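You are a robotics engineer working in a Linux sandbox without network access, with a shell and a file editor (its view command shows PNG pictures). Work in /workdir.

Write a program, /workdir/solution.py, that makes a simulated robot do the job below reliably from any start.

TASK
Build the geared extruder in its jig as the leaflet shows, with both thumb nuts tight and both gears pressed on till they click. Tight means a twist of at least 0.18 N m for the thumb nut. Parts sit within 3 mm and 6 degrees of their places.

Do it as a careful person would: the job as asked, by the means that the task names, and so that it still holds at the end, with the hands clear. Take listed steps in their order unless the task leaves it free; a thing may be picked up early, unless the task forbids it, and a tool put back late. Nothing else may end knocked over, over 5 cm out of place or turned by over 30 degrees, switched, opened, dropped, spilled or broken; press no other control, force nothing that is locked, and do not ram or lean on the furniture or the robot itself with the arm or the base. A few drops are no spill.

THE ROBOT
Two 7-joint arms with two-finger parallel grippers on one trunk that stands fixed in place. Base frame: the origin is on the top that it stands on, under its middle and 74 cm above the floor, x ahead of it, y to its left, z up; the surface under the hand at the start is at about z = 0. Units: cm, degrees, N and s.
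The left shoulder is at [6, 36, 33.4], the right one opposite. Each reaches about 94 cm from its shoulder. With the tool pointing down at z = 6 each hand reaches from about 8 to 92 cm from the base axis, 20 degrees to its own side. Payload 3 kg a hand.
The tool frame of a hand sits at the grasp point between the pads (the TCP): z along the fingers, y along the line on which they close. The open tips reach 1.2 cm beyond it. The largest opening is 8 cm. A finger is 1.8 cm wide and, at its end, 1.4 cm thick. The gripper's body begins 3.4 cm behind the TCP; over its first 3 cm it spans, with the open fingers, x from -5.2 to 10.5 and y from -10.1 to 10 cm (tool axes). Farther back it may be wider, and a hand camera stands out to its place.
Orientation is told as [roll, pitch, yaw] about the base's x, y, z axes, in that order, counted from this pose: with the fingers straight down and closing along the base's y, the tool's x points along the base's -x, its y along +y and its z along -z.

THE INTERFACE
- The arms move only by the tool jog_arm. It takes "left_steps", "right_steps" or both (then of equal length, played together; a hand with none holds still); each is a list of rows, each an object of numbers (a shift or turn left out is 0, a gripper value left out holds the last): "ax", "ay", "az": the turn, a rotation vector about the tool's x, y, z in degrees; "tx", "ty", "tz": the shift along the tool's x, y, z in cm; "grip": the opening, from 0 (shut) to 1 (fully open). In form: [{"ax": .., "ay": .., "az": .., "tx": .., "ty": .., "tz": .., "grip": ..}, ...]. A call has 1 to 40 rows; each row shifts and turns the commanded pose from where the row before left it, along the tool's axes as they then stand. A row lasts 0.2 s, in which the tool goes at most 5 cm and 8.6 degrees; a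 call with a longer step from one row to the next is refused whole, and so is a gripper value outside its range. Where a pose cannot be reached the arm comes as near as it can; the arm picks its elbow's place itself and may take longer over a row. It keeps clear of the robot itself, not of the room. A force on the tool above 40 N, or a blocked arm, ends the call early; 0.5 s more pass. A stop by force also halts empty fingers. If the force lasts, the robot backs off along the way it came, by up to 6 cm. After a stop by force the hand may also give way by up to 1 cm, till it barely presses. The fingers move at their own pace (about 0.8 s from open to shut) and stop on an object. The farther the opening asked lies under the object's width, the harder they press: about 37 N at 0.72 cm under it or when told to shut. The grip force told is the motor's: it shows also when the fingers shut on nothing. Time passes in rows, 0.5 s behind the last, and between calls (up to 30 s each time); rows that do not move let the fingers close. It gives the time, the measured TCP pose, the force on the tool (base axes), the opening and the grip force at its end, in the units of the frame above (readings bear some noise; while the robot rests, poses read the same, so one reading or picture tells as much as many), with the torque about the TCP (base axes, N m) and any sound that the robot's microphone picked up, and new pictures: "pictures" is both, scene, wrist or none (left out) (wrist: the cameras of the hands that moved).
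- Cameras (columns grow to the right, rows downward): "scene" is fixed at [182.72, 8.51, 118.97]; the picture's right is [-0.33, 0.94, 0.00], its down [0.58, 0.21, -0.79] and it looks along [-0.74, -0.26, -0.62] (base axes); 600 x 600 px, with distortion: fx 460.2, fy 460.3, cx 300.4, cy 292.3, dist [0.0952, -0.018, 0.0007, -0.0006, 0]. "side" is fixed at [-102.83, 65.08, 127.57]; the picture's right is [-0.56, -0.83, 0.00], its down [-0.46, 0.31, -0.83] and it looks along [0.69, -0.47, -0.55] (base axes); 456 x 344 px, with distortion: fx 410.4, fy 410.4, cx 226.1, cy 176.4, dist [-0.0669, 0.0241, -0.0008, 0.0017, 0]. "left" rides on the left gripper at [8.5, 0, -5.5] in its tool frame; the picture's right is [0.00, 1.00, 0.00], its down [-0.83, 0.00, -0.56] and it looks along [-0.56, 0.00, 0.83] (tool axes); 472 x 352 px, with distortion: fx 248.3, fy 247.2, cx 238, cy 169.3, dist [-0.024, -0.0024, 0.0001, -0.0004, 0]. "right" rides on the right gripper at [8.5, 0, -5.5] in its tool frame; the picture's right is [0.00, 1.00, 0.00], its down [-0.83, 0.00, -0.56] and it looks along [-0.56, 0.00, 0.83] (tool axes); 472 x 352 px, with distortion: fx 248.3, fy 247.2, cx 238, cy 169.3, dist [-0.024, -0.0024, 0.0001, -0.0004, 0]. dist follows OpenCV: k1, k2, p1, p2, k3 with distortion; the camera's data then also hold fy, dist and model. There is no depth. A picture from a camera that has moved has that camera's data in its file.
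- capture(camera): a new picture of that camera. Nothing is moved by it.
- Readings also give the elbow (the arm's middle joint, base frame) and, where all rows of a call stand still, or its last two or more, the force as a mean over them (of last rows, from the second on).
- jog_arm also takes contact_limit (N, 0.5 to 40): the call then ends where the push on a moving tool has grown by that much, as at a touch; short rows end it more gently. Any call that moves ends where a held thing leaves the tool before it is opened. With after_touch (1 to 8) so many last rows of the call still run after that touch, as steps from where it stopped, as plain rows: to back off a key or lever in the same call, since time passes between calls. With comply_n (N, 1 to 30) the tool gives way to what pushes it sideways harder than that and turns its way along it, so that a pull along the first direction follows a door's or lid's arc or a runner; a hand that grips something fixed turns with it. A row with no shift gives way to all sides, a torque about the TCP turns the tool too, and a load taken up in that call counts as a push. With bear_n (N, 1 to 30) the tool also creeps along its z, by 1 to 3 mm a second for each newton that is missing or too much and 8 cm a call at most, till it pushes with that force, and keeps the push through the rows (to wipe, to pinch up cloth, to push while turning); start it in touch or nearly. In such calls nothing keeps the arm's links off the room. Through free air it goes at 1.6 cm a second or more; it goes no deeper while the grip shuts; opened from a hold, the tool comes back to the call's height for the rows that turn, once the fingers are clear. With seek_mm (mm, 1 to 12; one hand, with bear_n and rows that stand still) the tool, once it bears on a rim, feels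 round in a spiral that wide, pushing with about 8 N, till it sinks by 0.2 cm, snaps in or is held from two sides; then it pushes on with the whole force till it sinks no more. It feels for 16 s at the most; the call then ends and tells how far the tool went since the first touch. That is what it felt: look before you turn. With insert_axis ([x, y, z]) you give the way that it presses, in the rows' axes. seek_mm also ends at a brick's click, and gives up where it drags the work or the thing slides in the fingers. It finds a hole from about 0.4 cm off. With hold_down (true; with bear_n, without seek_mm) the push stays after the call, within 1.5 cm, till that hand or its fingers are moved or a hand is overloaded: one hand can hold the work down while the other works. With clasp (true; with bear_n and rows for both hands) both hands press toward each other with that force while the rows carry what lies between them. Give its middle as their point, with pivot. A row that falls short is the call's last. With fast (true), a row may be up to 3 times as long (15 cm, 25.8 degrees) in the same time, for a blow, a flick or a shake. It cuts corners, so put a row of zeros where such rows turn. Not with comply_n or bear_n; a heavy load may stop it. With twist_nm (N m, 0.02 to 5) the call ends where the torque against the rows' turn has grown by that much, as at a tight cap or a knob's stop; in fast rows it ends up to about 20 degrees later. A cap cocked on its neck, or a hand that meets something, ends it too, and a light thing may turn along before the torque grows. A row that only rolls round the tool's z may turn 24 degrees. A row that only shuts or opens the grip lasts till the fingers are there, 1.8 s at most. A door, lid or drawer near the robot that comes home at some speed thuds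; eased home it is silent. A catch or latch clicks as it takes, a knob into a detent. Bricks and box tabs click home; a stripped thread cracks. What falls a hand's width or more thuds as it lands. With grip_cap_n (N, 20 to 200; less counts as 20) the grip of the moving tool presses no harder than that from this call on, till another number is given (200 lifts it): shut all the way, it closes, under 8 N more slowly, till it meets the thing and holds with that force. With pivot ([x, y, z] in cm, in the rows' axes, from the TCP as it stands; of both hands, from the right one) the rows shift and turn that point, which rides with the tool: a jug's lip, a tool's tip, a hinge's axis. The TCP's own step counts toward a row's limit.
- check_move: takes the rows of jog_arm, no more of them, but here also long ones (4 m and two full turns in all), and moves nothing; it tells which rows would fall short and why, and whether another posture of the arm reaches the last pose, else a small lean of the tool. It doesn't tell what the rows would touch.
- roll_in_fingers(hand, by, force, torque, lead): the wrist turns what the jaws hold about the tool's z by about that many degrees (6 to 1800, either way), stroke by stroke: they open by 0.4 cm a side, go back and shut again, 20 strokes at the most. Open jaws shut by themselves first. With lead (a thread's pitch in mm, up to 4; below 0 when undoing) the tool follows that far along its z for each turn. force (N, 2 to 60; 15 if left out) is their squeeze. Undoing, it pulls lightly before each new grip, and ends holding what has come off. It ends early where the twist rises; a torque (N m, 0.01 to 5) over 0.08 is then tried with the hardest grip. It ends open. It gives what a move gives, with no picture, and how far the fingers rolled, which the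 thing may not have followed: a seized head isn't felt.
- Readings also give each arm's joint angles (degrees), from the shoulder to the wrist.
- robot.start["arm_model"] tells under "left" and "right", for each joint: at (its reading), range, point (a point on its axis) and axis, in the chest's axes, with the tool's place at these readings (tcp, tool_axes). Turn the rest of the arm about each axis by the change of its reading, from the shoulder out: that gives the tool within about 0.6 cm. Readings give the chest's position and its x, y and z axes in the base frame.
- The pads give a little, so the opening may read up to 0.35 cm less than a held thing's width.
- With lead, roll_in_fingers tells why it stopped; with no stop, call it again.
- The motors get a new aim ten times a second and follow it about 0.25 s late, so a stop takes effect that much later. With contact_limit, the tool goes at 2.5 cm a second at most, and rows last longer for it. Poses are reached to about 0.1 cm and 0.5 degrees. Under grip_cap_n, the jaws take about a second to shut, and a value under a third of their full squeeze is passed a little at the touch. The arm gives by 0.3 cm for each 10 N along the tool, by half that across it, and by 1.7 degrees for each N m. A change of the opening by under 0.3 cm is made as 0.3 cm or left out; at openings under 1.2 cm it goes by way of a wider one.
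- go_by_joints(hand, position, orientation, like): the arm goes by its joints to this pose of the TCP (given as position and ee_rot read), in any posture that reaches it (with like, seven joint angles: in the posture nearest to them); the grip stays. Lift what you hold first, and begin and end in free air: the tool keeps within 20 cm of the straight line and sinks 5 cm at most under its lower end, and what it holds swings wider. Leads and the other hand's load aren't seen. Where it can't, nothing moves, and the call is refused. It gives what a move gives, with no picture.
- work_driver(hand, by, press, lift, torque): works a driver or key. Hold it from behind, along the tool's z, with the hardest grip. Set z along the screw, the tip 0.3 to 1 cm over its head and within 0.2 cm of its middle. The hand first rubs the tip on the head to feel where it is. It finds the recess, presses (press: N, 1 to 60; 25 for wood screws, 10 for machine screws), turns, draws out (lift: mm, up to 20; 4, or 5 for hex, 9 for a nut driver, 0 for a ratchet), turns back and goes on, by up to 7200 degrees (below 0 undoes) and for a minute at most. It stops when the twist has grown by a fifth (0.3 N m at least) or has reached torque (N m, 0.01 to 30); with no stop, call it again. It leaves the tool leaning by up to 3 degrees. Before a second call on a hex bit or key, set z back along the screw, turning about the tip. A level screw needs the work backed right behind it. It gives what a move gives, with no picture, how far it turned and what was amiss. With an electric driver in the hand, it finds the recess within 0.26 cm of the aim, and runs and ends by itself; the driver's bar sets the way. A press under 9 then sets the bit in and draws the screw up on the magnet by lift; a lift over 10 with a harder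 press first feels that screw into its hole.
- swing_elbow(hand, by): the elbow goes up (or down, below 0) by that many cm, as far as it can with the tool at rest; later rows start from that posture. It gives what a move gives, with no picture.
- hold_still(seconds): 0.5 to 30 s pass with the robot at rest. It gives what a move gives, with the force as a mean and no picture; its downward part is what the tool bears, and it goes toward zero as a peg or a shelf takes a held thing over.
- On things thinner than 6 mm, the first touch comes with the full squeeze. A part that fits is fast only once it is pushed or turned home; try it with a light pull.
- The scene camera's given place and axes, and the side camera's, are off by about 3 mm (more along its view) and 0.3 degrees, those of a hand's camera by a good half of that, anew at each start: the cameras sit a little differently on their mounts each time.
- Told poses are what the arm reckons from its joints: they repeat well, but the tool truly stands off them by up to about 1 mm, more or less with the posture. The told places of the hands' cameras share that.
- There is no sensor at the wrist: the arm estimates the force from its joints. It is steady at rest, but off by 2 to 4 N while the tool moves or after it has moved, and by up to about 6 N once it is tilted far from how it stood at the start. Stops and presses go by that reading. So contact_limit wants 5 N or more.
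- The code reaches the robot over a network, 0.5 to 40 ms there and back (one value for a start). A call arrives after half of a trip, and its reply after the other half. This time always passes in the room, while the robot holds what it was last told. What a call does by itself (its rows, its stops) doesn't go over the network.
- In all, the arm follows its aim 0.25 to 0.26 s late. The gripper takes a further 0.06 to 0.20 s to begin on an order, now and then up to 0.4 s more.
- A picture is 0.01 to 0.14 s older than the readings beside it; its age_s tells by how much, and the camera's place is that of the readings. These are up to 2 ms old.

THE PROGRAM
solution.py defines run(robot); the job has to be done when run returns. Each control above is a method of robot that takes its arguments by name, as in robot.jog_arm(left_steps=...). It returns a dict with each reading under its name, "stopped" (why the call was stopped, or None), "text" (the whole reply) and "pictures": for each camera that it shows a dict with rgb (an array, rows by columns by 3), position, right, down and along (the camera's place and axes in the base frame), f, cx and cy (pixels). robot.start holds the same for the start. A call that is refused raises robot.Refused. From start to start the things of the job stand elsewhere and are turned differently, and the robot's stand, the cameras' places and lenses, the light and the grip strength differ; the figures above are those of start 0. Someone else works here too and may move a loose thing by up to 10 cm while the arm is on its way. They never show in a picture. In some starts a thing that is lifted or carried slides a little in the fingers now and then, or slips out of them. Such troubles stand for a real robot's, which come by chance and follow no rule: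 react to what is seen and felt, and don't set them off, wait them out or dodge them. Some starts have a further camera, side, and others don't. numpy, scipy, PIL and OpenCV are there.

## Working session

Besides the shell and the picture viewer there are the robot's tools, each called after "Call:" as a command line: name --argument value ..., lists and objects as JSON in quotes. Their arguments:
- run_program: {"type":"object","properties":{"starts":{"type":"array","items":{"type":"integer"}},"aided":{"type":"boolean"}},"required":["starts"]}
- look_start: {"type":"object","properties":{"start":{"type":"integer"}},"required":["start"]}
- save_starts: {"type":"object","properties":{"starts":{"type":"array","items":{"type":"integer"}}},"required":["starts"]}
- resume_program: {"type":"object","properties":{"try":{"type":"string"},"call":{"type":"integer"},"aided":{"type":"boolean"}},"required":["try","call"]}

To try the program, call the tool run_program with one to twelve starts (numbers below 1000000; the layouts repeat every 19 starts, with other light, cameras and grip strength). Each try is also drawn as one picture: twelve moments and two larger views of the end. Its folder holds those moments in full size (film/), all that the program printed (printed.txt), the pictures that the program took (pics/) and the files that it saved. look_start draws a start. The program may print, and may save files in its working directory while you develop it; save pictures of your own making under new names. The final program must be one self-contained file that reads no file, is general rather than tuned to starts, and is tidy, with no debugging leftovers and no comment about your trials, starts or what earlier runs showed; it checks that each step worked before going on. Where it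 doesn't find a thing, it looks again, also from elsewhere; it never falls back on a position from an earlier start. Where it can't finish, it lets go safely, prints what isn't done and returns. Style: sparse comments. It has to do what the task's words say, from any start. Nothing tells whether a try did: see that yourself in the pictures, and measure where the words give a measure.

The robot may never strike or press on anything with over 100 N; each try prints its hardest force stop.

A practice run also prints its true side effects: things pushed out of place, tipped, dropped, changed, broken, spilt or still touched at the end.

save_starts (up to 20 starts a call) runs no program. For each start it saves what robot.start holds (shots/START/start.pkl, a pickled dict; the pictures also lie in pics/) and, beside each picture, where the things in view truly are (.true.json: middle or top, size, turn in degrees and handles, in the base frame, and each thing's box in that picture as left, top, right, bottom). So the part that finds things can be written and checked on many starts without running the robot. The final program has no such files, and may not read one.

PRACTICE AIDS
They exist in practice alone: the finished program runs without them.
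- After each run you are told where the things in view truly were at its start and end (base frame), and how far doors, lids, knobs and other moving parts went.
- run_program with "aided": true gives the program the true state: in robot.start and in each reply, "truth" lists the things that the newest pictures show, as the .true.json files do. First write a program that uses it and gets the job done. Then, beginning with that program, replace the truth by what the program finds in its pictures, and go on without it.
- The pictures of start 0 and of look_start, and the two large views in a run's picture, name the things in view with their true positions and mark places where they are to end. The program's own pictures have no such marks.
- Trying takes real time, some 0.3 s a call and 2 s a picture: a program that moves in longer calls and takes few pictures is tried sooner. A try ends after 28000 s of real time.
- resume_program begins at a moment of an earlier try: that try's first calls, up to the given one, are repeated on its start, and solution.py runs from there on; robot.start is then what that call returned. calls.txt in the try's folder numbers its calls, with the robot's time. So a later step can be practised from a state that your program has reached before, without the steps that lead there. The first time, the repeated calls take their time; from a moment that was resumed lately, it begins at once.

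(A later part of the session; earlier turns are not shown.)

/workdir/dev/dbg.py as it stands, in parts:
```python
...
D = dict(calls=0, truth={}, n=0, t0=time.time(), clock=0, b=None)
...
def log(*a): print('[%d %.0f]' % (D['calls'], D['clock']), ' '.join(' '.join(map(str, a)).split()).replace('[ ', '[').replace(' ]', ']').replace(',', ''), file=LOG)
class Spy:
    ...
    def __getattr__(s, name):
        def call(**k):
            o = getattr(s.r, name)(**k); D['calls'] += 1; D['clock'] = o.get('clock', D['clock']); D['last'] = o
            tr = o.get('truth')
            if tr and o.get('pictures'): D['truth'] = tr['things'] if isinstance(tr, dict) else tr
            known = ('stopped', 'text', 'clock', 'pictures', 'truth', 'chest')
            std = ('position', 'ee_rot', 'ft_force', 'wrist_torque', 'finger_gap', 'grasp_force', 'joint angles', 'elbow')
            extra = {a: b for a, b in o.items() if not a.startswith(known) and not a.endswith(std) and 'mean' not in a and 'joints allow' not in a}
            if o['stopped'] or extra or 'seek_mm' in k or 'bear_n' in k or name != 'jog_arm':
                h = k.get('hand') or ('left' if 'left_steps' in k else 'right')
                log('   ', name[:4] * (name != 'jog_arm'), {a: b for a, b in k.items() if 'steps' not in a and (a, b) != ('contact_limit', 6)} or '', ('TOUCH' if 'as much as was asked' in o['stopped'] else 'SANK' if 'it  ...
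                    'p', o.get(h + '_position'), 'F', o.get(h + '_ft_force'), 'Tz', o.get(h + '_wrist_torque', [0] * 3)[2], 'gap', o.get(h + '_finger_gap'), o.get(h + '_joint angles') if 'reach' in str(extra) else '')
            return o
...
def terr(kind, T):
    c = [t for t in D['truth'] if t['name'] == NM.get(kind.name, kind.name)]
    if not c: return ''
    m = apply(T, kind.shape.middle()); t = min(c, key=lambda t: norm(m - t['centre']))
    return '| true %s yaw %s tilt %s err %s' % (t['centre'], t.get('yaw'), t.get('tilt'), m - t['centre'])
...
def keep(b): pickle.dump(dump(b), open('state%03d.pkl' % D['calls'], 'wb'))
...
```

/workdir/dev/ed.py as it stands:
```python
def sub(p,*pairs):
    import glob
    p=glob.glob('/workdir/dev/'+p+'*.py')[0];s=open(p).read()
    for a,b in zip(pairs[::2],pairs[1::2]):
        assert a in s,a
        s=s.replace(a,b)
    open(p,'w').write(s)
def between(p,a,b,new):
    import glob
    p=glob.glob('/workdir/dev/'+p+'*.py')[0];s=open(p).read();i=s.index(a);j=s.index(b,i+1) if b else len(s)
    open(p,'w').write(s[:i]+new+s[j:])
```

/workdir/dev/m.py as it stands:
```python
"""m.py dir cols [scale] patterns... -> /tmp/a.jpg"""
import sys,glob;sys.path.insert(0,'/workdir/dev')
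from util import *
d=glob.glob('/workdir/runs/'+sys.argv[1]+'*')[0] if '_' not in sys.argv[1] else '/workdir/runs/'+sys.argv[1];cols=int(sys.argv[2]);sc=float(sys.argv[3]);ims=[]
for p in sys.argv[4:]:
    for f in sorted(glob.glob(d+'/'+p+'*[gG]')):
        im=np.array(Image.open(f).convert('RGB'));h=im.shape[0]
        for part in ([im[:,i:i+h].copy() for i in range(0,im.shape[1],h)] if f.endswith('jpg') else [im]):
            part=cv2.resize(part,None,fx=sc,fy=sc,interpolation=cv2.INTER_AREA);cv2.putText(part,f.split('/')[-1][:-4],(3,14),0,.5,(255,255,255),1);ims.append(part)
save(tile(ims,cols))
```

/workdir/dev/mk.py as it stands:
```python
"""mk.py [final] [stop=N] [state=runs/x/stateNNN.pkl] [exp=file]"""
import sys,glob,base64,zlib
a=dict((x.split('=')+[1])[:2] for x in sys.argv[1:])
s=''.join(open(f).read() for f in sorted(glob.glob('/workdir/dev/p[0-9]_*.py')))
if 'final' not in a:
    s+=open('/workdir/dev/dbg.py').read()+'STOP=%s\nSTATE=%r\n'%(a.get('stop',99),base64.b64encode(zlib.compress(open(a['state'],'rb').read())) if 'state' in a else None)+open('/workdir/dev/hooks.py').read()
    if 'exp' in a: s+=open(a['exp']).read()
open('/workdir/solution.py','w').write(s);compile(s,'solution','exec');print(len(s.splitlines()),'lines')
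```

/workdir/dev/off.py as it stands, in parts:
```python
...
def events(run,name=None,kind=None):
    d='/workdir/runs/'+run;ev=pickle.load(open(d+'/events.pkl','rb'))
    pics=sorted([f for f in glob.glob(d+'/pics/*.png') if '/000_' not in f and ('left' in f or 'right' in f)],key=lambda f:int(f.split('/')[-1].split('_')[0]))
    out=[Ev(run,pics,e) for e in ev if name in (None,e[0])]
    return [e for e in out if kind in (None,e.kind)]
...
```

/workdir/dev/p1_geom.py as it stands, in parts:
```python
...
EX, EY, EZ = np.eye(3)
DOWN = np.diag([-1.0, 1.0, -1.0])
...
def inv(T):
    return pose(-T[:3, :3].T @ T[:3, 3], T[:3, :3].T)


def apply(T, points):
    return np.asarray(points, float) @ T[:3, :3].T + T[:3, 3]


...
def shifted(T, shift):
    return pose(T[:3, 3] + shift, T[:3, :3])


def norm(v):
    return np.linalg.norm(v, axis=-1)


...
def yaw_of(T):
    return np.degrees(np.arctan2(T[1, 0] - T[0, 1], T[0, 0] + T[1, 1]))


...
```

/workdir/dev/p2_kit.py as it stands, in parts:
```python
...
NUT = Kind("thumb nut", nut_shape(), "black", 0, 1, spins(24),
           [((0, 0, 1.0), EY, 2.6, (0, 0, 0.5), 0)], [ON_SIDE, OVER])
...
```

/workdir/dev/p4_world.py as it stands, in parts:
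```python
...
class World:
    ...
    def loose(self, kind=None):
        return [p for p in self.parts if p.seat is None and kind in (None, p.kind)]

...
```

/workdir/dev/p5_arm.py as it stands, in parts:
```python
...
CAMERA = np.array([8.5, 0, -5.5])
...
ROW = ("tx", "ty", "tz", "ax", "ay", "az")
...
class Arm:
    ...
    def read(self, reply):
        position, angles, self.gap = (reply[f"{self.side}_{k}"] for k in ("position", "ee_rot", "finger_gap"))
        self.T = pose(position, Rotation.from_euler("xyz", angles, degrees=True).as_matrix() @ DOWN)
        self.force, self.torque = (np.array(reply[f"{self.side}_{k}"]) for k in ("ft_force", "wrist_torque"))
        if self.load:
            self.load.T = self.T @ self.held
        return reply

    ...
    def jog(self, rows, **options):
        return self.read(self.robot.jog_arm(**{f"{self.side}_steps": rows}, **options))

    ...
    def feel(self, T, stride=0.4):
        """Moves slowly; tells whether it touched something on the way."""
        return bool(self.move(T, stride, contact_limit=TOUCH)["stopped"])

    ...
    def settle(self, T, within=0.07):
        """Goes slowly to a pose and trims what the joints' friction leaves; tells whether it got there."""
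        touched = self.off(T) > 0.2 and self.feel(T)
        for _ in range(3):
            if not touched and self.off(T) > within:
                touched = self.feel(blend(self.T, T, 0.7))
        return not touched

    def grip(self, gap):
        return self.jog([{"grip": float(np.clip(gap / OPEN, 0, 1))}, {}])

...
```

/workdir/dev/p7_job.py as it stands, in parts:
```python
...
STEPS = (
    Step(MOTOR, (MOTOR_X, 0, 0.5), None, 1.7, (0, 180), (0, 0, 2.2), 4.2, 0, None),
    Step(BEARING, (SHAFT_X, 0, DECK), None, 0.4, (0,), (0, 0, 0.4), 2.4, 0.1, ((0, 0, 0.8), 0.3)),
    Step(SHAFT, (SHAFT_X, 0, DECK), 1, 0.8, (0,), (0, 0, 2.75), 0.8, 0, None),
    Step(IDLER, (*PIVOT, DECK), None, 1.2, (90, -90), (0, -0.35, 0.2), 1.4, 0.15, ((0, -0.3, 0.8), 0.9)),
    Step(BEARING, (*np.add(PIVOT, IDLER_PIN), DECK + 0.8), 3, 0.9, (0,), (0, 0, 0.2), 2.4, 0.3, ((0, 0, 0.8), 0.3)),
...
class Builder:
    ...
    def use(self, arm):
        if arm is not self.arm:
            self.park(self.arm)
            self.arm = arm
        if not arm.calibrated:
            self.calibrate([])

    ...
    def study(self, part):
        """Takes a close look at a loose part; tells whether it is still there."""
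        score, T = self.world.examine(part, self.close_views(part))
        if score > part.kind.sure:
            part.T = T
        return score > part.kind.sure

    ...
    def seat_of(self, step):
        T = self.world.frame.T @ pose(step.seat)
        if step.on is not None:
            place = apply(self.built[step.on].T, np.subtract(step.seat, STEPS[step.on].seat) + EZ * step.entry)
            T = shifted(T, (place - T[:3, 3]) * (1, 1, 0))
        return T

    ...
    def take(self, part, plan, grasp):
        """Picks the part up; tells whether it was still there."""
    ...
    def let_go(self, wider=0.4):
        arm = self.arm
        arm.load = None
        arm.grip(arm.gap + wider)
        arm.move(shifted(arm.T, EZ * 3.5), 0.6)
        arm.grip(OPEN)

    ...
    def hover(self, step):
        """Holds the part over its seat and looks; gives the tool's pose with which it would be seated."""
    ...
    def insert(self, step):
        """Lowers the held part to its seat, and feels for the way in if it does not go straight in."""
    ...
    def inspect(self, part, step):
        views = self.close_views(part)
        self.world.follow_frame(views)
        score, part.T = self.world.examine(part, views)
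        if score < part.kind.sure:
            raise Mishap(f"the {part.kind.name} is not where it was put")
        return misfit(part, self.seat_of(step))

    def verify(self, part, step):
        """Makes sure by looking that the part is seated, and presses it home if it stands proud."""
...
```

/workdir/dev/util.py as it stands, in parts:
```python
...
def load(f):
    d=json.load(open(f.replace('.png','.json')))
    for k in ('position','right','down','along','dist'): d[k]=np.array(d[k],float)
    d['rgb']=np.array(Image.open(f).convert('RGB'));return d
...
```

View /tmp/a.jpg

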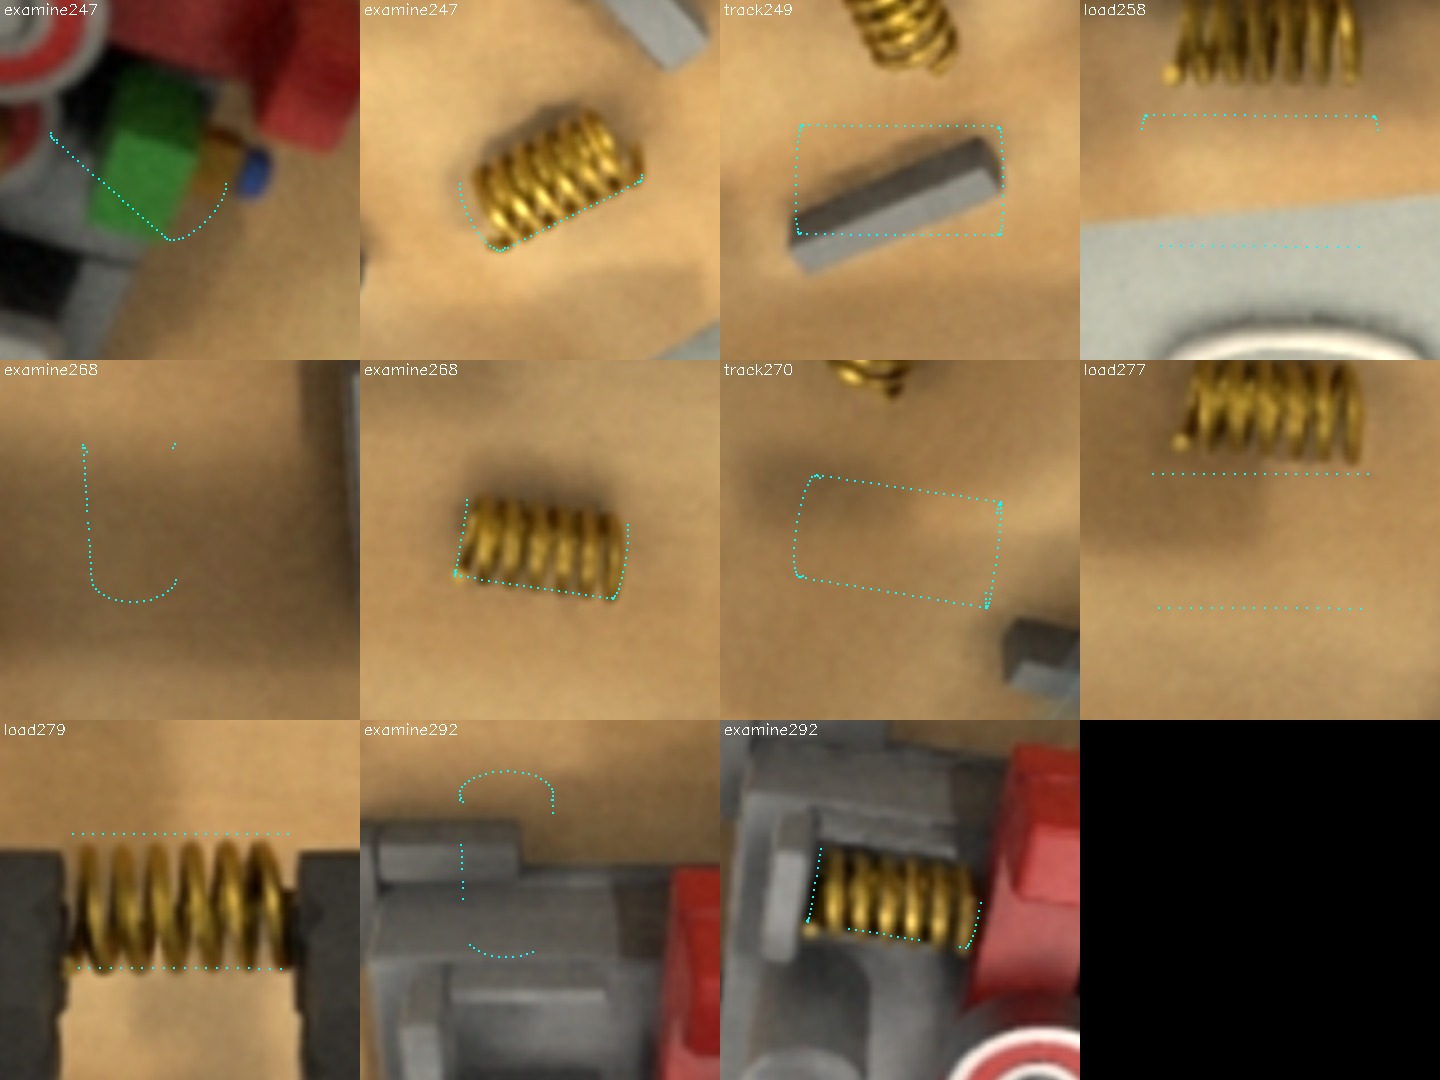

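Call:
resume_program --try "013_start0" --call 292 --aided true

```text
start 0: the program ran to its end; ended at 773 s after 28 calls; force stops 0; side effects: none; picture: runs/014_start0/film.png
truly, at the start (base frame, cm): extruder motor middle [72.5, 13.0, 4.0], turned -129.0 degrees; sealed bearing middle [75.7, -3.0, 2.0], turned 180.0 degrees; drive shaft middle [64.2, -3.0, 3.4], turned 180.0 degrees; idler arm middle [73.0, -14.5, 1.8], turned 103.0 degrees; sealed bearing middle [70.2, -3.0, 2.0], turned 180.0 degrees; idler spring middle [77.8, 6.7, 1.4], turned -98.0 degrees; filament guide middle [38.6, -1.7, 1.8], turned -112.0 degrees; cover plate middle [47.7, -9.0, 2.1], turned -180.0 degrees; thumb nut middle [14.9, 1.4, 1.6], turned 125.0 degrees; thumb nut middle [22.8, -0.8, 1.6], turned 141.0 degrees; small gear middle [15.5, -12.4, 1.9], turned 83.0 degrees; large gear middle [29.5, -10.7, 1.9], turned -111.0 degrees; extruder leaflet middle [47.5, -30.2, 13.3], turned 180.0 degrees; extruder frame middle [47.7, 6.0, 3.6], turned -180.0 degrees; extruder kit board middle [47.7, -1.5, 1.0], turned -180.0 degrees
truly, at the end (base frame, cm): extruder motor middle [50.8, 6.1, 4.5], turned -90.0 degrees; sealed bearing middle [44.2, 6.0, 4.2], turned 103.0 degrees; drive shaft middle [46.3, 6.0, 5.5], turned -96.0 degrees; idler arm middle [43.8, 6.8, 4.0], turned -179.0 degrees; sealed bearing middle [46.3, 6.0, 3.4], turned -123.0 degrees; idler spring middle [42.0, 8.1, 3.6], turned -179.0 degrees; filament guide middle [45.9, 8.8, 4.0], turned 180.0 degrees; cover plate middle [47.6, 6.1, 5.5], turned -180.0 degrees; thumb nut middle [14.9, 1.4, 1.6], turned 125.0 degrees; thumb nut middle [22.8, -0.8, 1.6], turned 141.0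 degrees; small gear middle [15.5, -12.4, 1.9], turned 83.0 degrees; large gear middle [29.5, -10.7, 1.9], turned -111.0 degrees; extruder frame middle [47.6, 6.1, 3.6], turned -180.0 degrees; extruder kit board middle [47.7, -1.5, 1.0], turned 180.0 degrees; extruder leaflet middle [47.5, -30.2, 13.3], turned 180.0 degrees
built 8
```

```bash
cd /workdir && cat runs/014_start0/log.txt | cut -c1-300 | grep -v '^  '
```

```text
[292 0] === STEP 7 cover plate real 233
[292 0] plan 0.35 left gap 5.8 yaw 0 lean 0 direct
[296 711] examine cover plate 0.47 [47.79 -9.02 1.82] yaw 0.4 tilt 0.0 | true [47.7 -9.0 2.1] yaw 180.0 tilt 0 err [0.09 -0.02 0.02]
[296 711] plan 0.35 left gap 5.8 yaw 0 lean 0 direct
[298 716] track cover plate 0.50 moved [-0.01 -0. 0.] -0.1
[300 722] settle [-1 -6 0 2]
[302 725] settle [0 3 -3 2]
[305 729] load gap 4.31 score 0.58 change [-0. 0. -0.] [0. -0.07 0.02] | true [47.6 -9.0 5.0] yaw -180.0 tilt 0 err [0.14 -0.03 0.04]
[307 737] load gap 4.31 score 0.56 change [-0.01 0. -0.] [0. 0.02 -0.1] | true [47.6 6.1 10.3] yaw -180.0 tilt 0 err [0.12 -0.02 0.]
[307 737] track frame 0.48 moved [-0.06 0.02 -0.] -0.0
[311 746] settle [-3 -2 6 2] [8 5 -5 6] [-6 0 -2 3] [2 -4 5 5]
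[312 752] TOUCH p [48.41 6.01 6.32] F [0.4 -1.0 0.2] Tz 0.01 gap 4.31
[313 761] {'bear_n': 10 'seek_mm': 3} SANK {' since the first touch': [-0.16 0.09 -0.17]} p [48.28 6.08 6.15] F [-0.4 -1.7 0.9] Tz -0.02 gap 4.31
[313 761] inserted None at [-0.06 0. 0.04] yaw 0.4 tilt 0.3
[320 773] track frame 0.53 moved [-0. -0.02 -0.] 0.0
[320 773] examine cover plate 0.47 [47.65 6.09 5.27] yaw 0.8 tilt 0.0 | true [47.6 6.1 5.5] yaw -180.0 tilt 0 err [0.05 -0.01 0.07]
[320 773] MISFIT [0.09 0.07 0.45]
[320 773] END real 349 cpu 15 built 8
```

```bash
cd /workdir && python3 - <<'E'
import sys; sys.path.insert(0,'dev')
from ed import *
sub('off',"    out=[Ev(","""    ms=[m for e in ev for m in e[2]][:8]
    pics=min((pics[o:] for o in range(3) if len(pics)-o>max(m[0] for m in ms)),key=lambda P:sum(norm(load(P[m[0]])['position']-apply(m[1],CAMERA)) for m in ms))
    out=[Ev(""")
sub('dbg',"o['stopped'][26:110]","o['stopped'][:150]")
E
cat > /tmp/e4.py <<'E'
def experiment(b):
    arm=b.arm; step=STEPS[8]; w=b.world
    part=min(w.loose(NUT),key=lambda p:-p.T[0,3])
    b.study(part)
    plan,grasp,rest=b.plan(part,step)
    b.take(part,plan,grasp)
    tool=b.hover(step); log('seat tool',tool[:3,3])
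    arm.settle(shifted(tool,EZ*1.1),.05)
    arm.feel(shifted(arm.T,-EZ*1.1),.12)
    keep(b)
    arm.jog([{}]*3,bear_n=8,seek_mm=2)
    keep(b)
    for i in range(6):
        r=arm.read(b.robot.roll_in_fingers(hand=arm.side,by=360,force=15,torque=0.25,lead=1))
        log([l for l in r['text'].split('\n') if not l.startswith(('left_','right_','chest'))])
        if r['stopped']: break
    keep(b)
    b.let_go(); part.T=b.seat_of(step); b.inspect(part,step)
E
python3 dev/mk.py state=runs/014_start0/state320.pkl exp=/tmp/e4.py
```

```text
1619 lines
```

Call:
resume_program --try "014_start0" --call 320 --aided true

```text
start 0: the program ran to its end; ended at 994 s after 34 calls; force stops 0; side effects: none; picture: runs/015_start0/film.png
truly, at the start (base frame, cm): extruder motor middle [72.5, 13.0, 4.0], turned -129.0 degrees; sealed bearing middle [75.7, -3.0, 2.0], turned 180.0 degrees; drive shaft middle [64.2, -3.0, 3.4], turned 180.0 degrees; idler arm middle [73.0, -14.5, 1.8], turned 103.0 degrees; sealed bearing middle [70.2, -3.0, 2.0], turned 180.0 degrees; idler spring middle [77.8, 6.7, 1.4], turned -98.0 degrees; filament guide middle [38.6, -1.7, 1.8], turned -112.0 degrees; cover plate middle [47.7, -9.0, 2.1], turned -180.0 degrees; thumb nut middle [14.9, 1.4, 1.6], turned 125.0 degrees; thumb nut middle [22.8, -0.8, 1.6], turned 141.0 degrees; small gear middle [15.5, -12.4, 1.9], turned 83.0 degrees; large gear middle [29.5, -10.7, 1.9], turned -111.0 degrees; extruder leaflet middle [47.5, -30.2, 13.3], turned 180.0 degrees; extruder frame middle [47.7, 6.0, 3.6], turned -180.0 degrees; extruder kit board middle [47.7, -1.5, 1.0], turned -180.0 degrees
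truly, at the end (base frame, cm): extruder motor middle [50.8, 6.0, 4.5], turned -90.0 degrees; sealed bearing middle [44.2, 6.0, 4.2], turned 104.0 degrees; drive shaft middle [46.3, 6.0, 5.5], turned -99.0 degrees; idler arm middle [43.8, 6.8, 4.0], turned -178.0 degrees; sealed bearing middle [46.3, 6.0, 3.4], turned -123.0 degrees; idler spring middle [42.0, 8.1, 3.6], turned -179.0 degrees; filament guide middle [45.9, 8.8, 4.0], turned -180.0 degrees; cover plate middle [47.6, 6.0, 5.5], turned -180.0 degrees; thumb nut middle [14.9, 1.4, 1.6], turned 125.0 degrees; thumb nut middle [41.1, 6.0, 6.6], turned -13.0 degrees; small gear middle [15.5, -12.4, 1.9], turned 83.0 degrees; large gear middle [29.5, -10.7, 1.9], turned -111.0 degrees; extruder frame middle [47.6, 6.0, 3.6], turned -180.0 degrees; extruder kit board middle [47.7, -1.5, 1.0], turned -180.0 degrees; extruder leaflet middle [47.5, -30.2, 13.3], turned 180.0 degrees
built 8
```

```bash
cd /workdir && cat runs/015_start0/log.txt | cut -c1-600 | grep -v '^  '; python3 dev/m.py 015_start0 4 0.9 'd*'
```

```text
[324 780] examine thumb nut 0.86 [22.86 -0.87 0.86] yaw -24.0 tilt 0.0 | true [22.8 -0.8 1.6] yaw 141.0 tilt 0 err [0.06 -0.07 0.01]
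[324 780] plan 0.18 left gap 4.0 yaw -114 lean 0 direct
[326 788] track thumb nut 0.82 moved [0. 0.05 -0.] -0.0
[328 792] settle [4 -2 -1 4]
[330 795] settle [-1 -4 4 1]
[333 799] load gap 2.39 score 0.69 change [-0.01 0. -0.] [0. 0. -0.] | true [22.8 -0.7 4.5] yaw 140.0 tilt 0 err [0.07 -0.06 0.04]
[335 806] load gap 2.39 score 0.49 change [-0. 0. -0.] [-0. -0. 0.] | true [41.1 5.9 9.1] yaw -106.0 tilt 0 err [0.1 0. 0.09]
[335 806] track frame 0.42 moved [-0.02 0.01 0.] -0.0
[335 806] seat tool [41.21 6.03 7.35]
[339 812] settle [3 3 4 1] [2 2 3 1] [3 5 -6 2] [-6 -13 4 3]
[340 814] TOUCH p [41.18 5.99 8.02] F [0.3 -0.7 1.8] Tz 0.17 gap 2.33
[341 820] {'bear_n': 8 'seek_mm': 2} SANK {' since the first touch': [-0.02 -0.01 -0.01]} p [41.16 5.97 8.01] F [1.2 -0.4 1.2] Tz 0.22 gap 2.33
[342 839] roll {'hand': 'left' 'by': 360 'force': 15 'torque': 0.25 'lead': 1} {'fingers rolled': 360.0 'strokes': 3} p [41.17 5.96 7.92] F [-0.1 -1.6 0.3] Tz -0.01 gap 3.78
[342 839] ['clock: 839.0' 'fingers rolled: 360.0' 'strokes: 3']
[343 868] roll {'hand': 'left' 'by': 360 'force': 15 'torque': 0.25 'lead': 1} {'fingers rolled': 360.0 'strokes': 4} p [41.18 5.95 7.8] F [0.6 -0.5 0.1] Tz 0.22 gap 3.78
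[343 868] ['clock: 868.2' 'fingers rolled: 360.0' 'strokes: 4']
[344 897] roll {'hand': 'left' 'by': 360 'force': 15 'torque': 0.25 'lead': 1} {'fingers rolled': 360.0 'strokes': 4} p [41.23 5.98 7.69] F [-0.9 -0.8 0.9] Tz 0.23 gap 3.78
[344 897] ['clock: 897.4' 'fingers rolled: 360.0' 'strokes: 4']
[345 926] roll {'hand': 'left' 'by': 360 'force': 15 'torque': 0.25 'lead': 1} {'fingers rolled': 360.0 'strokes': 4} p [41.16 5.97 7.55] F [-0.3 -0.8 0.4] Tz 0.22 gap 3.78
[345 926] ['clock: 926.2' 'fingers rolled: 360.0' 'strokes: 4']
[346 955] roll {'hand': 'left' 'by': 360 'force': 15 'torque': 0.25 'lead': 1} {'fingers rolled': 360.0 'strokes': 4} p [41.18 6.03 7.41] F [-1.3 -0.3 -0.2] Tz 0.17 gap 3.78
[346 955] ['clock: 955.1' 'fingers rolled: 360.0' 'strokes: 4']
[347 983] roll {'hand': 'left' 'by': 360 'force': 15 'torque': 0.25 'lead': 1} STOP:the twist at the wrist rose to the torque asked for {'fingers rolled': 237.0 'strokes': 4} p [41.21 6.04 7.38] F [0.2 -0.3 -0.3] Tz 0.13 gap 3.78
[347 983] ['clock: 982.7' 'fingers rolled: 237.0' 'strokes: 4' 'stopped: the twist at the wrist rose to the torque asked for']
[354 994] track frame 0.44 moved [0. -0. -0.] 0.1
[354 994] examine thumb nut 0.74 [41.22 6. 5.86] yaw 0.0 tilt 0.0 | true [41.1 6.0 6.6] yaw -13.0 tilt 0 err [0.12 0. 0.01]
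[354 994] MISFIT [0.03 0.07 0.]
[354 994] END real 664 cpu 12 built 8
```

View /tmp/a.jpg

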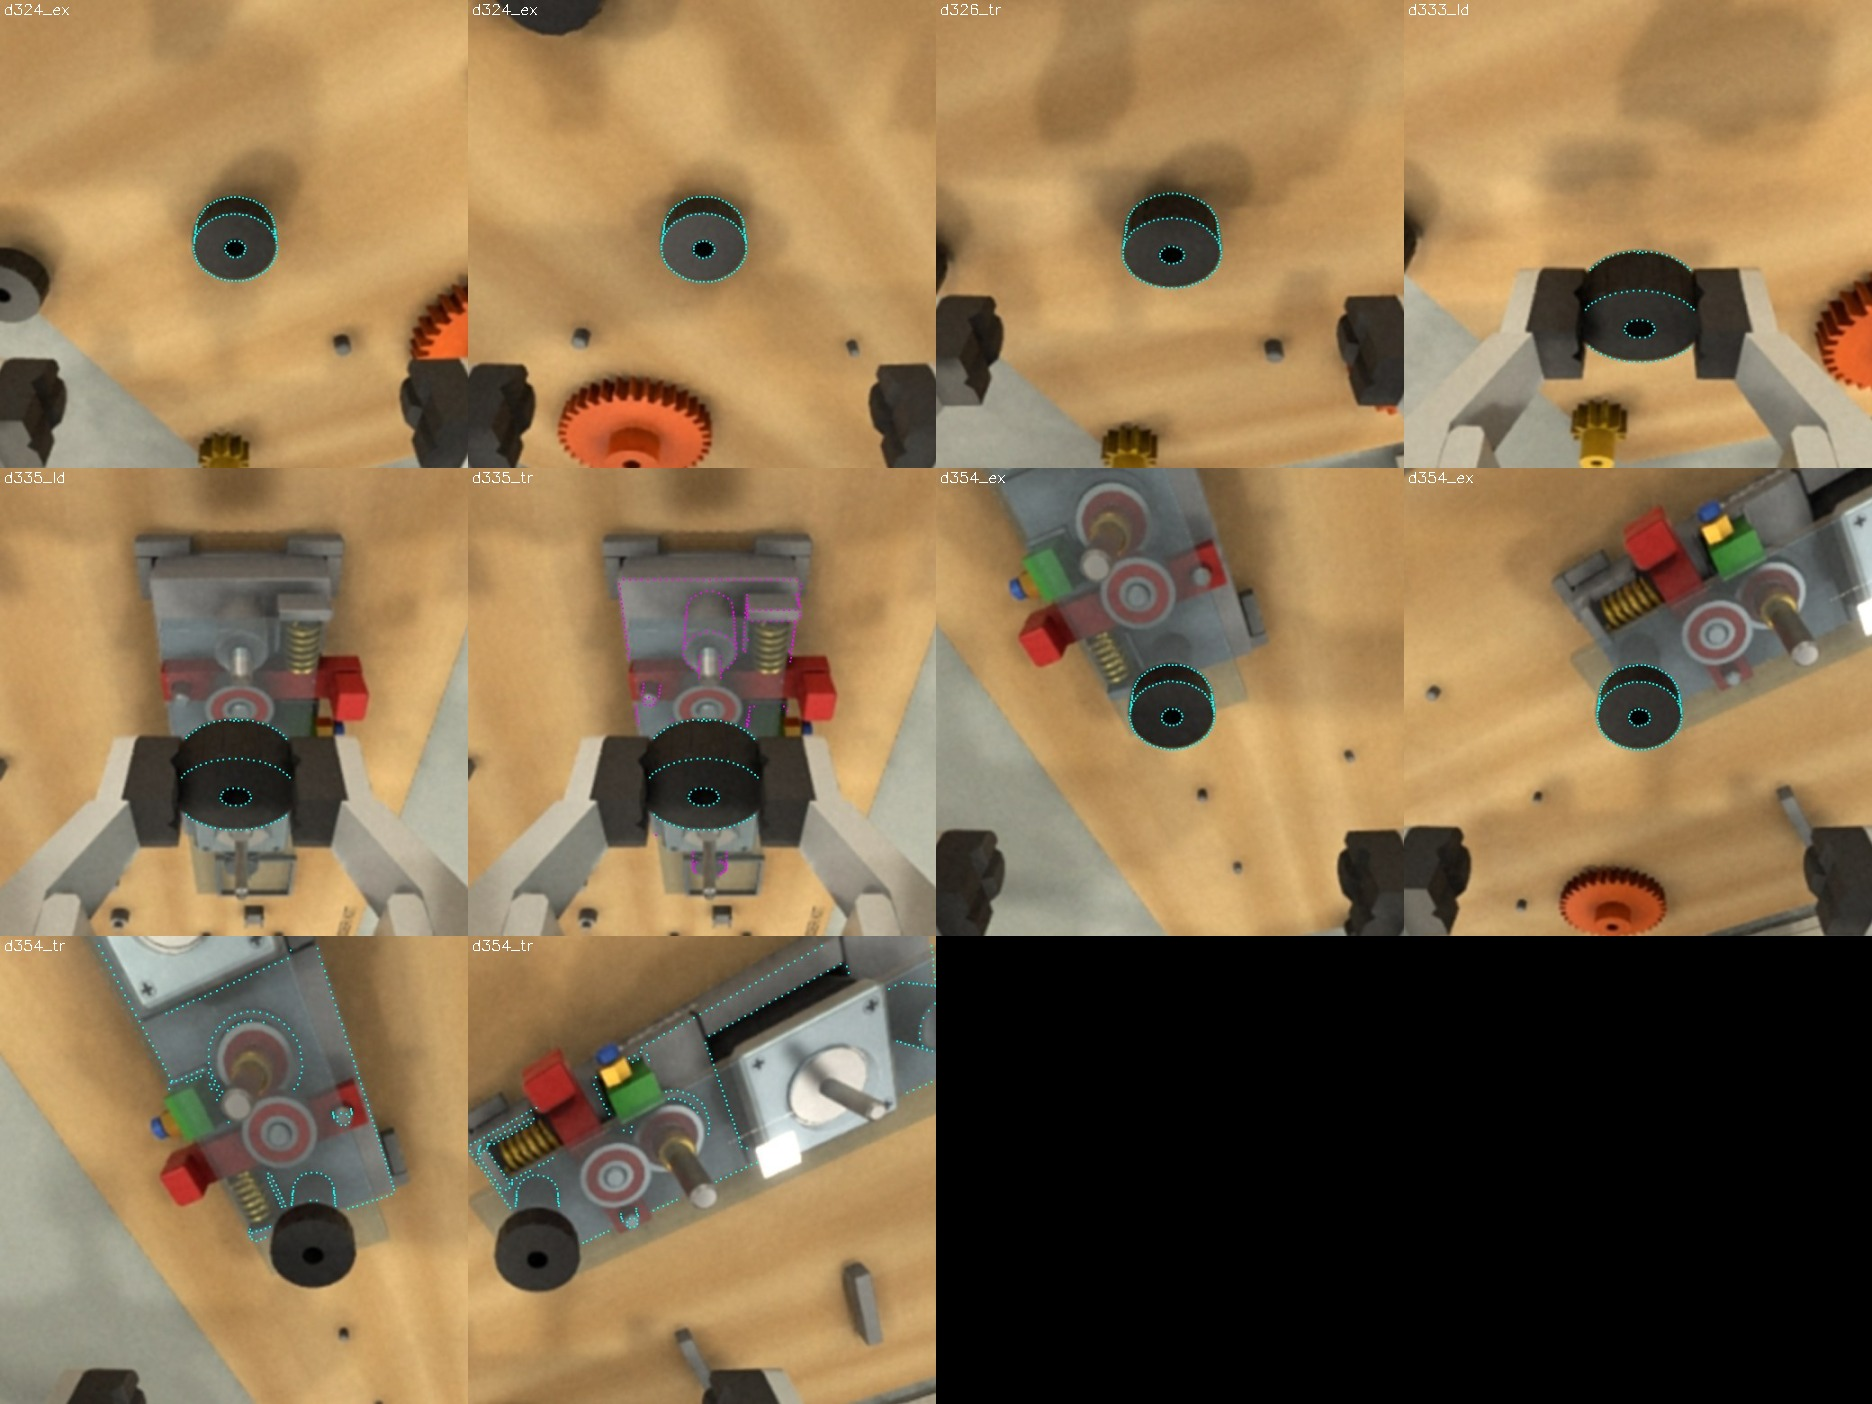

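```bash
cd /workdir
cat > /tmp/e5.py <<'E'
def experiment(b):
    arm=b.arm
    def rep(tag):
        r=arm.jog([{}]*2,pictures='wrist')
        t=min([t for t in D['truth'] if t['name']=='thumb nut'],key=lambda t:abs(t['centre'][0]-41))
        log(tag,'yaw %.1f'%yaw_of(arm.T[:3,:3]@DOWN),'Tz',arm.torque[2],'gap',arm.gap,'nut',t['yaw'],t['centre'],r['left_joint angles'][6])
        return t
    log(rep('start'))
    arm.jog([{'az':-10}]*4); rep('back')
    arm.jog([{'az':1}]*3); rep('fwd open')
    arm.jog([{'az':1}]*3); rep('fwd open')
    arm.grip(0); rep('closed')
    for i in range(16):
        arm.jog([{'az':1}]*3); rep('turn')
        if abs(arm.torque[2])>1.1: break
    arm.grip(3.5); rep('open')
E
python3 dev/mk.py state=runs/015_start0/state347.pkl exp=/tmp/e5.py
```

```text
1617 lines
```

Call:
resume_program --try "015_start0" --call 347 --aided true

```text
start 0: the program ran to its end; ended at 1027 s after 43 calls; force stops 0; side effects: none; picture: runs/016_start0/film.png
truly, at the start (base frame, cm): extruder motor middle [72.5, 13.0, 4.0], turned -129.0 degrees; sealed bearing middle [75.7, -3.0, 2.0], turned 180.0 degrees; drive shaft middle [64.2, -3.0, 3.4], turned 180.0 degrees; idler arm middle [73.0, -14.5, 1.8], turned 103.0 degrees; sealed bearing middle [70.2, -3.0, 2.0], turned 180.0 degrees; idler spring middle [77.8, 6.7, 1.4], turned -98.0 degrees; filament guide middle [38.6, -1.7, 1.8], turned -112.0 degrees; cover plate middle [47.7, -9.0, 2.1], turned -180.0 degrees; thumb nut middle [14.9, 1.4, 1.6], turned 125.0 degrees; thumb nut middle [22.8, -0.8, 1.6], turned 141.0 degrees; small gear middle [15.5, -12.4, 1.9], turned 83.0 degrees; large gear middle [29.5, -10.7, 1.9], turned -111.0 degrees; extruder leaflet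 middle [47.5, -30.2, 13.3], turned 180.0 degrees; extruder frame middle [47.7, 6.0, 3.6], turned -180.0 degrees; extruder kit board middle [47.7, -1.5, 1.0], turned -180.0 degrees
truly, at the end (base frame, cm): extruder motor middle [50.8, 5.9, 4.5], turned -91.0 degrees; sealed bearing middle [44.2, 6.0, 4.2], turned 103.0 degrees; drive shaft middle [46.3, 5.9, 5.5], turned -100.0 degrees; idler arm middle [43.9, 6.8, 4.0], turned -179.0 degrees; sealed bearing middle [46.3, 6.0, 3.4], turned -124.0 degrees; idler spring middle [42.0, 8.1, 3.6], turned -180.0 degrees; filament guide middle [45.9, 8.8, 4.0], turned 180.0 degrees; cover plate middle [47.6, 5.9, 5.5], turned 180.0 degrees; thumb nut middle [14.9, 1.4, 1.6], turned 125.0 degrees; thumb nut middle [41.2, 6.1, 6.6], turned -26.0 degrees; small gear middle [15.5, -12.4, 1.9], turned 83.0 degrees; large gear middle [29.5, -10.7, 1.9], turned -111.0 degrees; extruder frame middle [47.7, 6.0, 3.6], turned 180.0 degrees; extruder kit board middle [47.7, -1.5, 1.0], turned 180.0 degrees; extruder leaflet middle [47.5, -30.2, 13.3], turned 180.0 degrees
built 8
```

```bash
cd /workdir && cat runs/016_start0/log.txt | cut -c1-600 | grep -v '^  '
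```

```text
[348 984] start yaw 142.6 Tz 0.11 gap 3.78 nut -13.0 [41.1 6.0 6.6] -144.0
[348 984] {'name': 'thumb nut' 'centre': [41.1 6.0 6.6] 'size': [2.6 2.6 1.5] 'yaw': -13.0 'tilt': 0 'foot_top_z': [5.8 7.3]}
[350 986] back yaw -177.3 Tz 0.26 gap 3.78 nut -13.0 [41.1 6.0 6.6] -109.2
[352 988] fwd open yaw -180.0 Tz 0.1 gap 3.78 nut -13.0 [41.1 6.0 6.6] -111.5
[354 990] fwd open yaw 177.1 Tz 0.17 gap 3.78 nut -13.0 [41.1 6.0 6.6] -114.1
[356 992] closed yaw 177.1 Tz 0.18 gap 2.48 nut -13.0 [41.1 6.1 6.6] -114.1
[358 994] turn yaw 174.4 Tz 0.28 gap 2.48 nut -16.0 [41.1 6.1 6.6] -116.6
[360 996] turn yaw 171.2 Tz 0.26 gap 2.48 nut -18.0 [41.1 6.1 6.6] -119.4
[362 998] turn yaw 168.1 Tz 0.28 gap 2.48 nut -18.0 [41.1 6.1 6.6] -121.9
[364 1000] turn yaw 165.0 Tz 0.34 gap 2.51 nut -19.0 [41.1 6.1 6.6] -124.7
[366 1002] turn yaw 162.1 Tz 0.23 gap 2.51 nut -19.0 [41.1 6.1 6.6] -127.1
[368 1004] turn yaw 159.2 Tz 0.39 gap 2.51 nut -20.0 [41.1 6.1 6.6] -129.4
[370 1006] turn yaw 156.0 Tz 0.29 gap 2.51 nut -20.0 [41.1 6.1 6.6] -132.5
[372 1008] turn yaw 153.1 Tz 0.28 gap 2.48 nut -20.0 [41.1 6.1 6.6] -135.0
[374 1010] turn yaw 150.1 Tz 0.07 gap 2.48 nut -20.0 [41.1 6.1 6.6] -137.5
[376 1012] turn yaw 146.9 Tz 0.05 gap 2.45 nut -20.0 [41.1 6.1 6.6] -140.0
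[378 1015] turn yaw 143.8 Tz 0.15 gap 2.39 nut -20.0 [41.1 6.1 6.6] -142.8
[380 1017] turn yaw 140.8 Tz 0.13 gap 2.36 nut -20.0 [41.1 6.0 6.6] -145.7
[382 1019] turn yaw 138.0 Tz 0.22 gap 2.33 nut -20.0 [41.2 6.0 6.6] -148.0
[384 1021] turn yaw 135.4 Tz 0.46 gap 2.33 nut -21.0 [41.1 6.1 6.6] -150.2
[386 1023] turn yaw 132.3 Tz 0.24 gap 2.36 nut -24.0 [41.2 6.1 6.6] -152.8
[388 1025] turn yaw 129.3 Tz 0.44 gap 2.36 nut -26.0 [41.2 6.1 6.6] -155.5
[390 1027] open yaw 128.8 Tz 0.14 gap 3.56 nut -26.0 [41.2 6.1 6.6] -156.0
[390 1027] END real 617 cpu 1 built 8
```

```bash
cd /workdir && cat > /tmp/e5.py <<'E'
def experiment(b):
    arm=b.arm
    def rep(tag,r):
        t=min([t for t in D['truth'] if t['name']=='thumb nut'],key=lambda t:abs(t['centre'][0]-41))
        log(tag,'STOP' if r['stopped'] else '-','yaw %.1f'%yaw_of(arm.T[:3,:3]@DOWN),'Tz',arm.torque[2],'gap',arm.gap,'nut',t['yaw'],[l for l in r['text'].split('\n') if not l.startswith(('left','right','chest','clock','stopped','pic','truth'))])
    def turn(tag,a,n,**k):
        r=arm.jog([{'az':a}]*n,pictures='wrist',**k); rep('%s %sx%s %s'%(tag,a,n,k),r); return r['stopped']
    turn('back',-20,8)
    for th in (.03,.06,.1,.15): turn('free',3,12,twist_nm=th)
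    turn('back',-20,7)
    for th in (.06,.1,.15): turn('free',15,3,twist_nm=th)
    turn('back',-20,7)
    arm.grip(0)
    for i in range(2): turn('run',15,6,twist_nm=.15)
    arm.grip(3.6); turn('back',-20,9); arm.grip(0)
    for th in (.1,.15,.2,.25,.3,.35,.4,.5,.6,.7,.8):
        if not turn('tight',2,30,twist_nm=th) and th>.3: break
        arm.grip(3.6); arm.jog([{'az':-3},{'az':-3},{'az':1},{'az':1},{'az':1}]); arm.grip(0)
    arm.grip(3.5)
E
python3 dev/mk.py state=runs/015_start0/state347.pkl exp=/tmp/e5.py
```

```text
1620 lines
```

Call:
resume_program --try "015_start0" --call 346 --aided true

```text
start 0: the program ran to its end; ended at 1056 s after 54 calls; force stops 0; side effects: none; picture: runs/017_start0/film.png
truly, at the start (base frame, cm): extruder motor middle [72.5, 13.0, 4.0], turned -129.0 degrees; sealed bearing middle [75.7, -3.0, 2.0], turned 180.0 degrees; drive shaft middle [64.2, -3.0, 3.4], turned 180.0 degrees; idler arm middle [73.0, -14.5, 1.8], turned 103.0 degrees; sealed bearing middle [70.2, -3.0, 2.0], turned 180.0 degrees; idler spring middle [77.8, 6.7, 1.4], turned -98.0 degrees; filament guide middle [38.6, -1.7, 1.8], turned -112.0 degrees; cover plate middle [47.7, -9.0, 2.1], turned -180.0 degrees; thumb nut middle [14.9, 1.4, 1.6], turned 125.0 degrees; thumb nut middle [22.8, -0.8, 1.6], turned 141.0 degrees; small gear middle [15.5, -12.4, 1.9], turned 83.0 degrees; large gear middle [29.5, -10.7, 1.9], turned -111.0 degrees; extruder leaflet middle [47.5, -30.2, 13.3], turned 180.0 degrees; extruder frame middle [47.7, 6.0, 3.6], turned -180.0 degrees; extruder kit board middle [47.7, -1.5, 1.0], turned -180.0 degrees
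truly, at the end (base frame, cm): extruder motor middle [50.8, 5.9, 4.5], turned -91.0 degrees; sealed bearing middle [44.2, 6.0, 4.2], turned 103.0 degrees; drive shaft middle [46.3, 5.9, 5.5], turned -100.0 degrees; idler arm middle [43.9, 6.8, 4.0], turned -179.0 degrees; sealed bearing middle [46.3, 5.9, 3.4], turned -124.0 degrees; idler spring middle [42.0, 8.0, 3.6], turned -179.0 degrees; filament guide middle [45.9, 8.8, 4.0], turned 180.0 degrees; cover plate middle [47.6, 6.0, 5.5], turned 180.0 degrees; thumb nut middle [14.9, 1.4, 1.6], turned 125.0 degrees; thumb nut middle [41.2, 6.1, 6.6], turned -34.0 degrees; small gear middle [15.5, -12.4, 1.9], turned 83.0 degrees; large gear middle [29.5, -10.7, 1.9], turned -111.0 degrees; extruder frame middle [47.7, 6.0, 3.6], turned 180.0 degrees; extruder kit board middle [47.7, -1.5, 1.0], turned 180.0 degrees; extruder leaflet middle [47.5, -30.2, 13.3], turned 180.0 degrees
built 8
```

```bash
cd /workdir && cat runs/017_start0/log.txt | cut -c1-260 | grep -v '^  ' | grep -v "STOP:"; grep -m2 STOP: runs/017_start0/log.txt
```

```text
[348 957] back -20x8 {} - yaw -20.4 Tz 0.09 gap 3.78 nut -113.0 []
[349 958] free 3x12 {'twist_nm': 0.03} STOP yaw -22.5 Tz 0.12 gap 3.78 nut -113.0 []
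[350 959] free 3x12 {'twist_nm': 0.06} STOP yaw -28.9 Tz 0.13 gap 3.78 nut -113.0 []
[351 962] free 3x12 {'twist_nm': 0.1} STOP yaw -49.6 Tz 0.29 gap 3.78 nut -113.0 []
[352 964] free 3x12 {'twist_nm': 0.15} - yaw -85.6 Tz 0.27 gap 3.78 nut -113.0 []
[353 966] back -20x7 {} - yaw 55.0 Tz 0.23 gap 3.78 nut -113.0 []
[354 968] free 15x3 {'twist_nm': 0.06} - yaw 9.3 Tz 0.23 gap 3.78 nut -113.0 []
[355 969] free 15x3 {'twist_nm': 0.1} - yaw -36.2 Tz 0.13 gap 3.78 nut -113.0 []
[356 971] free 15x3 {'twist_nm': 0.15} - yaw -80.9 Tz 0.26 gap 3.78 nut -113.0 []
[357 972] back -20x7 {} - yaw 59.7 Tz 0.11 gap 3.78 nut -113.0 []
[359 975] run 15x6 {'twist_nm': 0.15} - yaw -30.8 Tz 0.14 gap 2.48 nut 157.0 []
[360 977] run 15x6 {'twist_nm': 0.15} STOP yaw -60.0 Tz 0.25 gap 2.48 nut 128.0 []
[362 980] back -20x9 {} - yaw 120.3 Tz 0.14 gap 3.56 nut 128.0 []
[364 985] tight 2x30 {'twist_nm': 0.1} STOP yaw 101.8 Tz 0.25 gap 2.48 nut 110.0 []
[368 995] tight 2x30 {'twist_nm': 0.15} - yaw 44.5 Tz 0.04 gap 2.48 nut 50.0 []
[372 1006] tight 2x30 {'twist_nm': 0.2} STOP yaw 3.8 Tz 0.04 gap 2.51 nut 7.0 []
[376 1015] tight 2x30 {'twist_nm': 0.25} STOP yaw -29.1 Tz 0.09 gap 2.33 nut -7.0 []
[380 1020] tight 2x30 {'twist_nm': 0.3} STOP yaw -29.9 Tz -0.1 gap 2.33 nut -8.0 []
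[384 1025] tight 2x30 {'twist_nm': 0.35} STOP yaw -29.3 Tz 0.01 gap 2.33 nut -7.0 []
[388 1032] tight 2x30 {'twist_nm': 0.4} STOP yaw -39.1 Tz 0.03 gap 2.33 nut -16.0 []
[392 1037] tight 2x30 {'twist_nm': 0.5} STOP yaw -41.1 Tz -0.05 gap 2.33 nut -18.0 []
[396 1043] tight 2x30 {'twist_nm': 0.6} STOP yaw -44.7 Tz 0.31 gap 2.33 nut -21.0 []
[400 1054] tight 2x30 {'twist_nm': 0.7} - yaw -100.9 Tz 0.5 gap 2.36 nut -34.0 []
[401 1056] END real 642 cpu 1 built 8
[349 958] {'pictures': 'wrist' 'twist_nm': 0.03} STOP:stopped in row 2 (left hand): the torque grew by the amount asked; the commanded pose is now the measured one p [41.22 5.96 7.44] F [-0.9 -1.2 0.0] Tz 0.12 gap 3.78
[350 959] {'pictures': 'wrist' 'twist_nm': 0.06} STOP:stopped in row 4 (left hand): the torque grew by the amount asked; the commanded pose is now the measured one p [41.26 6.02 7.45] F [-0.6 -0.4 0.7] Tz 0.13 gap 3.78
```

```bash
cd /workdir
cat > /tmp/e6.py <<'E'
def experiment(b):
    arm=b.arm; w=b.world
    p=min(w.loose(NUT),key=lambda p:-p.T[2,3]); p.seat=inv(w.frame.T)@p.T; b.built.append(p)
    def fetch(step):
        part=w.loose(step.kind)[0]
        b.use(b.plan(part, step)[0].arm)
        b.study(part)
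        plan,grasp,rest=b.plan(part,step)
        b.take(part,plan,grasp); keep(b)
        tool=b.hover(step); log('seat tool',tool[:3,3])
        b.arm.settle(shifted(tool,EZ*(step.entry+.4)),.05)
        b.arm.feel(shifted(b.arm.T,-EZ*(step.entry+.4)),.12)
        return part,tool
    step=STEPS[9]; part,tool=fetch(step)
    log(arm.jog([{}]*3,bear_n=8,seek_mm=2)['stopped'])
    base=arm.T
    arm.jog([{'az':8.3}]*7,bear_n=5,grip_cap_n=20)
    for i in range(25):
        away=apply(inv(arm.T),base[:3,3]-EZ*min(.016+.032*(i+.5),.6))
        arm.jog([{'grip':3.3/8},dict(zip(ROW,away.tolist()))]+[{'az':(yaw_of(arm.T@inv(base))-58)/6}]*6+[{},{'grip':0}])
        r=arm.jog([{'az':116/6}]*6,twist_nm=.25)
        log(i,arm.T[:3,3],'%.1f'%yaw_of(arm.T@inv(base)),arm.gap,arm.force)
        if r['stopped']:
            away=apply(inv(arm.T),base[:3,3]-EZ*.6)
            arm.jog([{'grip':3.3/8},dict(zip(ROW,away.tolist()))]+[{'az':(yaw_of(arm.T@inv(base))-58)/6}]*6+[{},{'grip':0}],grip_cap_n=200,pictures='wrist')
            log(terr(NUT,b.seat_of(step)))
            r=arm.jog([{'az':2.9}]*40,twist_nm=.4,pictures='wrist'); log(yaw_of(arm.T@inv(base)),terr(NUT,b.seat_of(step)))
            if r['stopped']: break
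    b.let_go(.9); part.T=b.seat_of(step); b.verify(part,step); b.built.append(part); keep(b)
    for step in STEPS[10:]:
        part,tool=fetch(step); arm=b.arm
        log(arm.jog([{}]*3,bear_n=10,seek_mm=3)['stopped'])
        for f in (15,20,25,30):
            r=arm.jog([{}]*8,bear_n=f); log([l for l in r['text'].split('\n') if not l.startswith(('left','right','chest','clock'))])
        b.let_go(.9); part.T=b.seat_of(step); b.inspect(part,step); b.built.append(part); part.seat=inv(w.frame.T)@part.T; keep(b)
E
python3 dev/mk.py state=runs/015_start0/state354.pkl exp=/tmp/e6.py
```

```text
1636 lines
```

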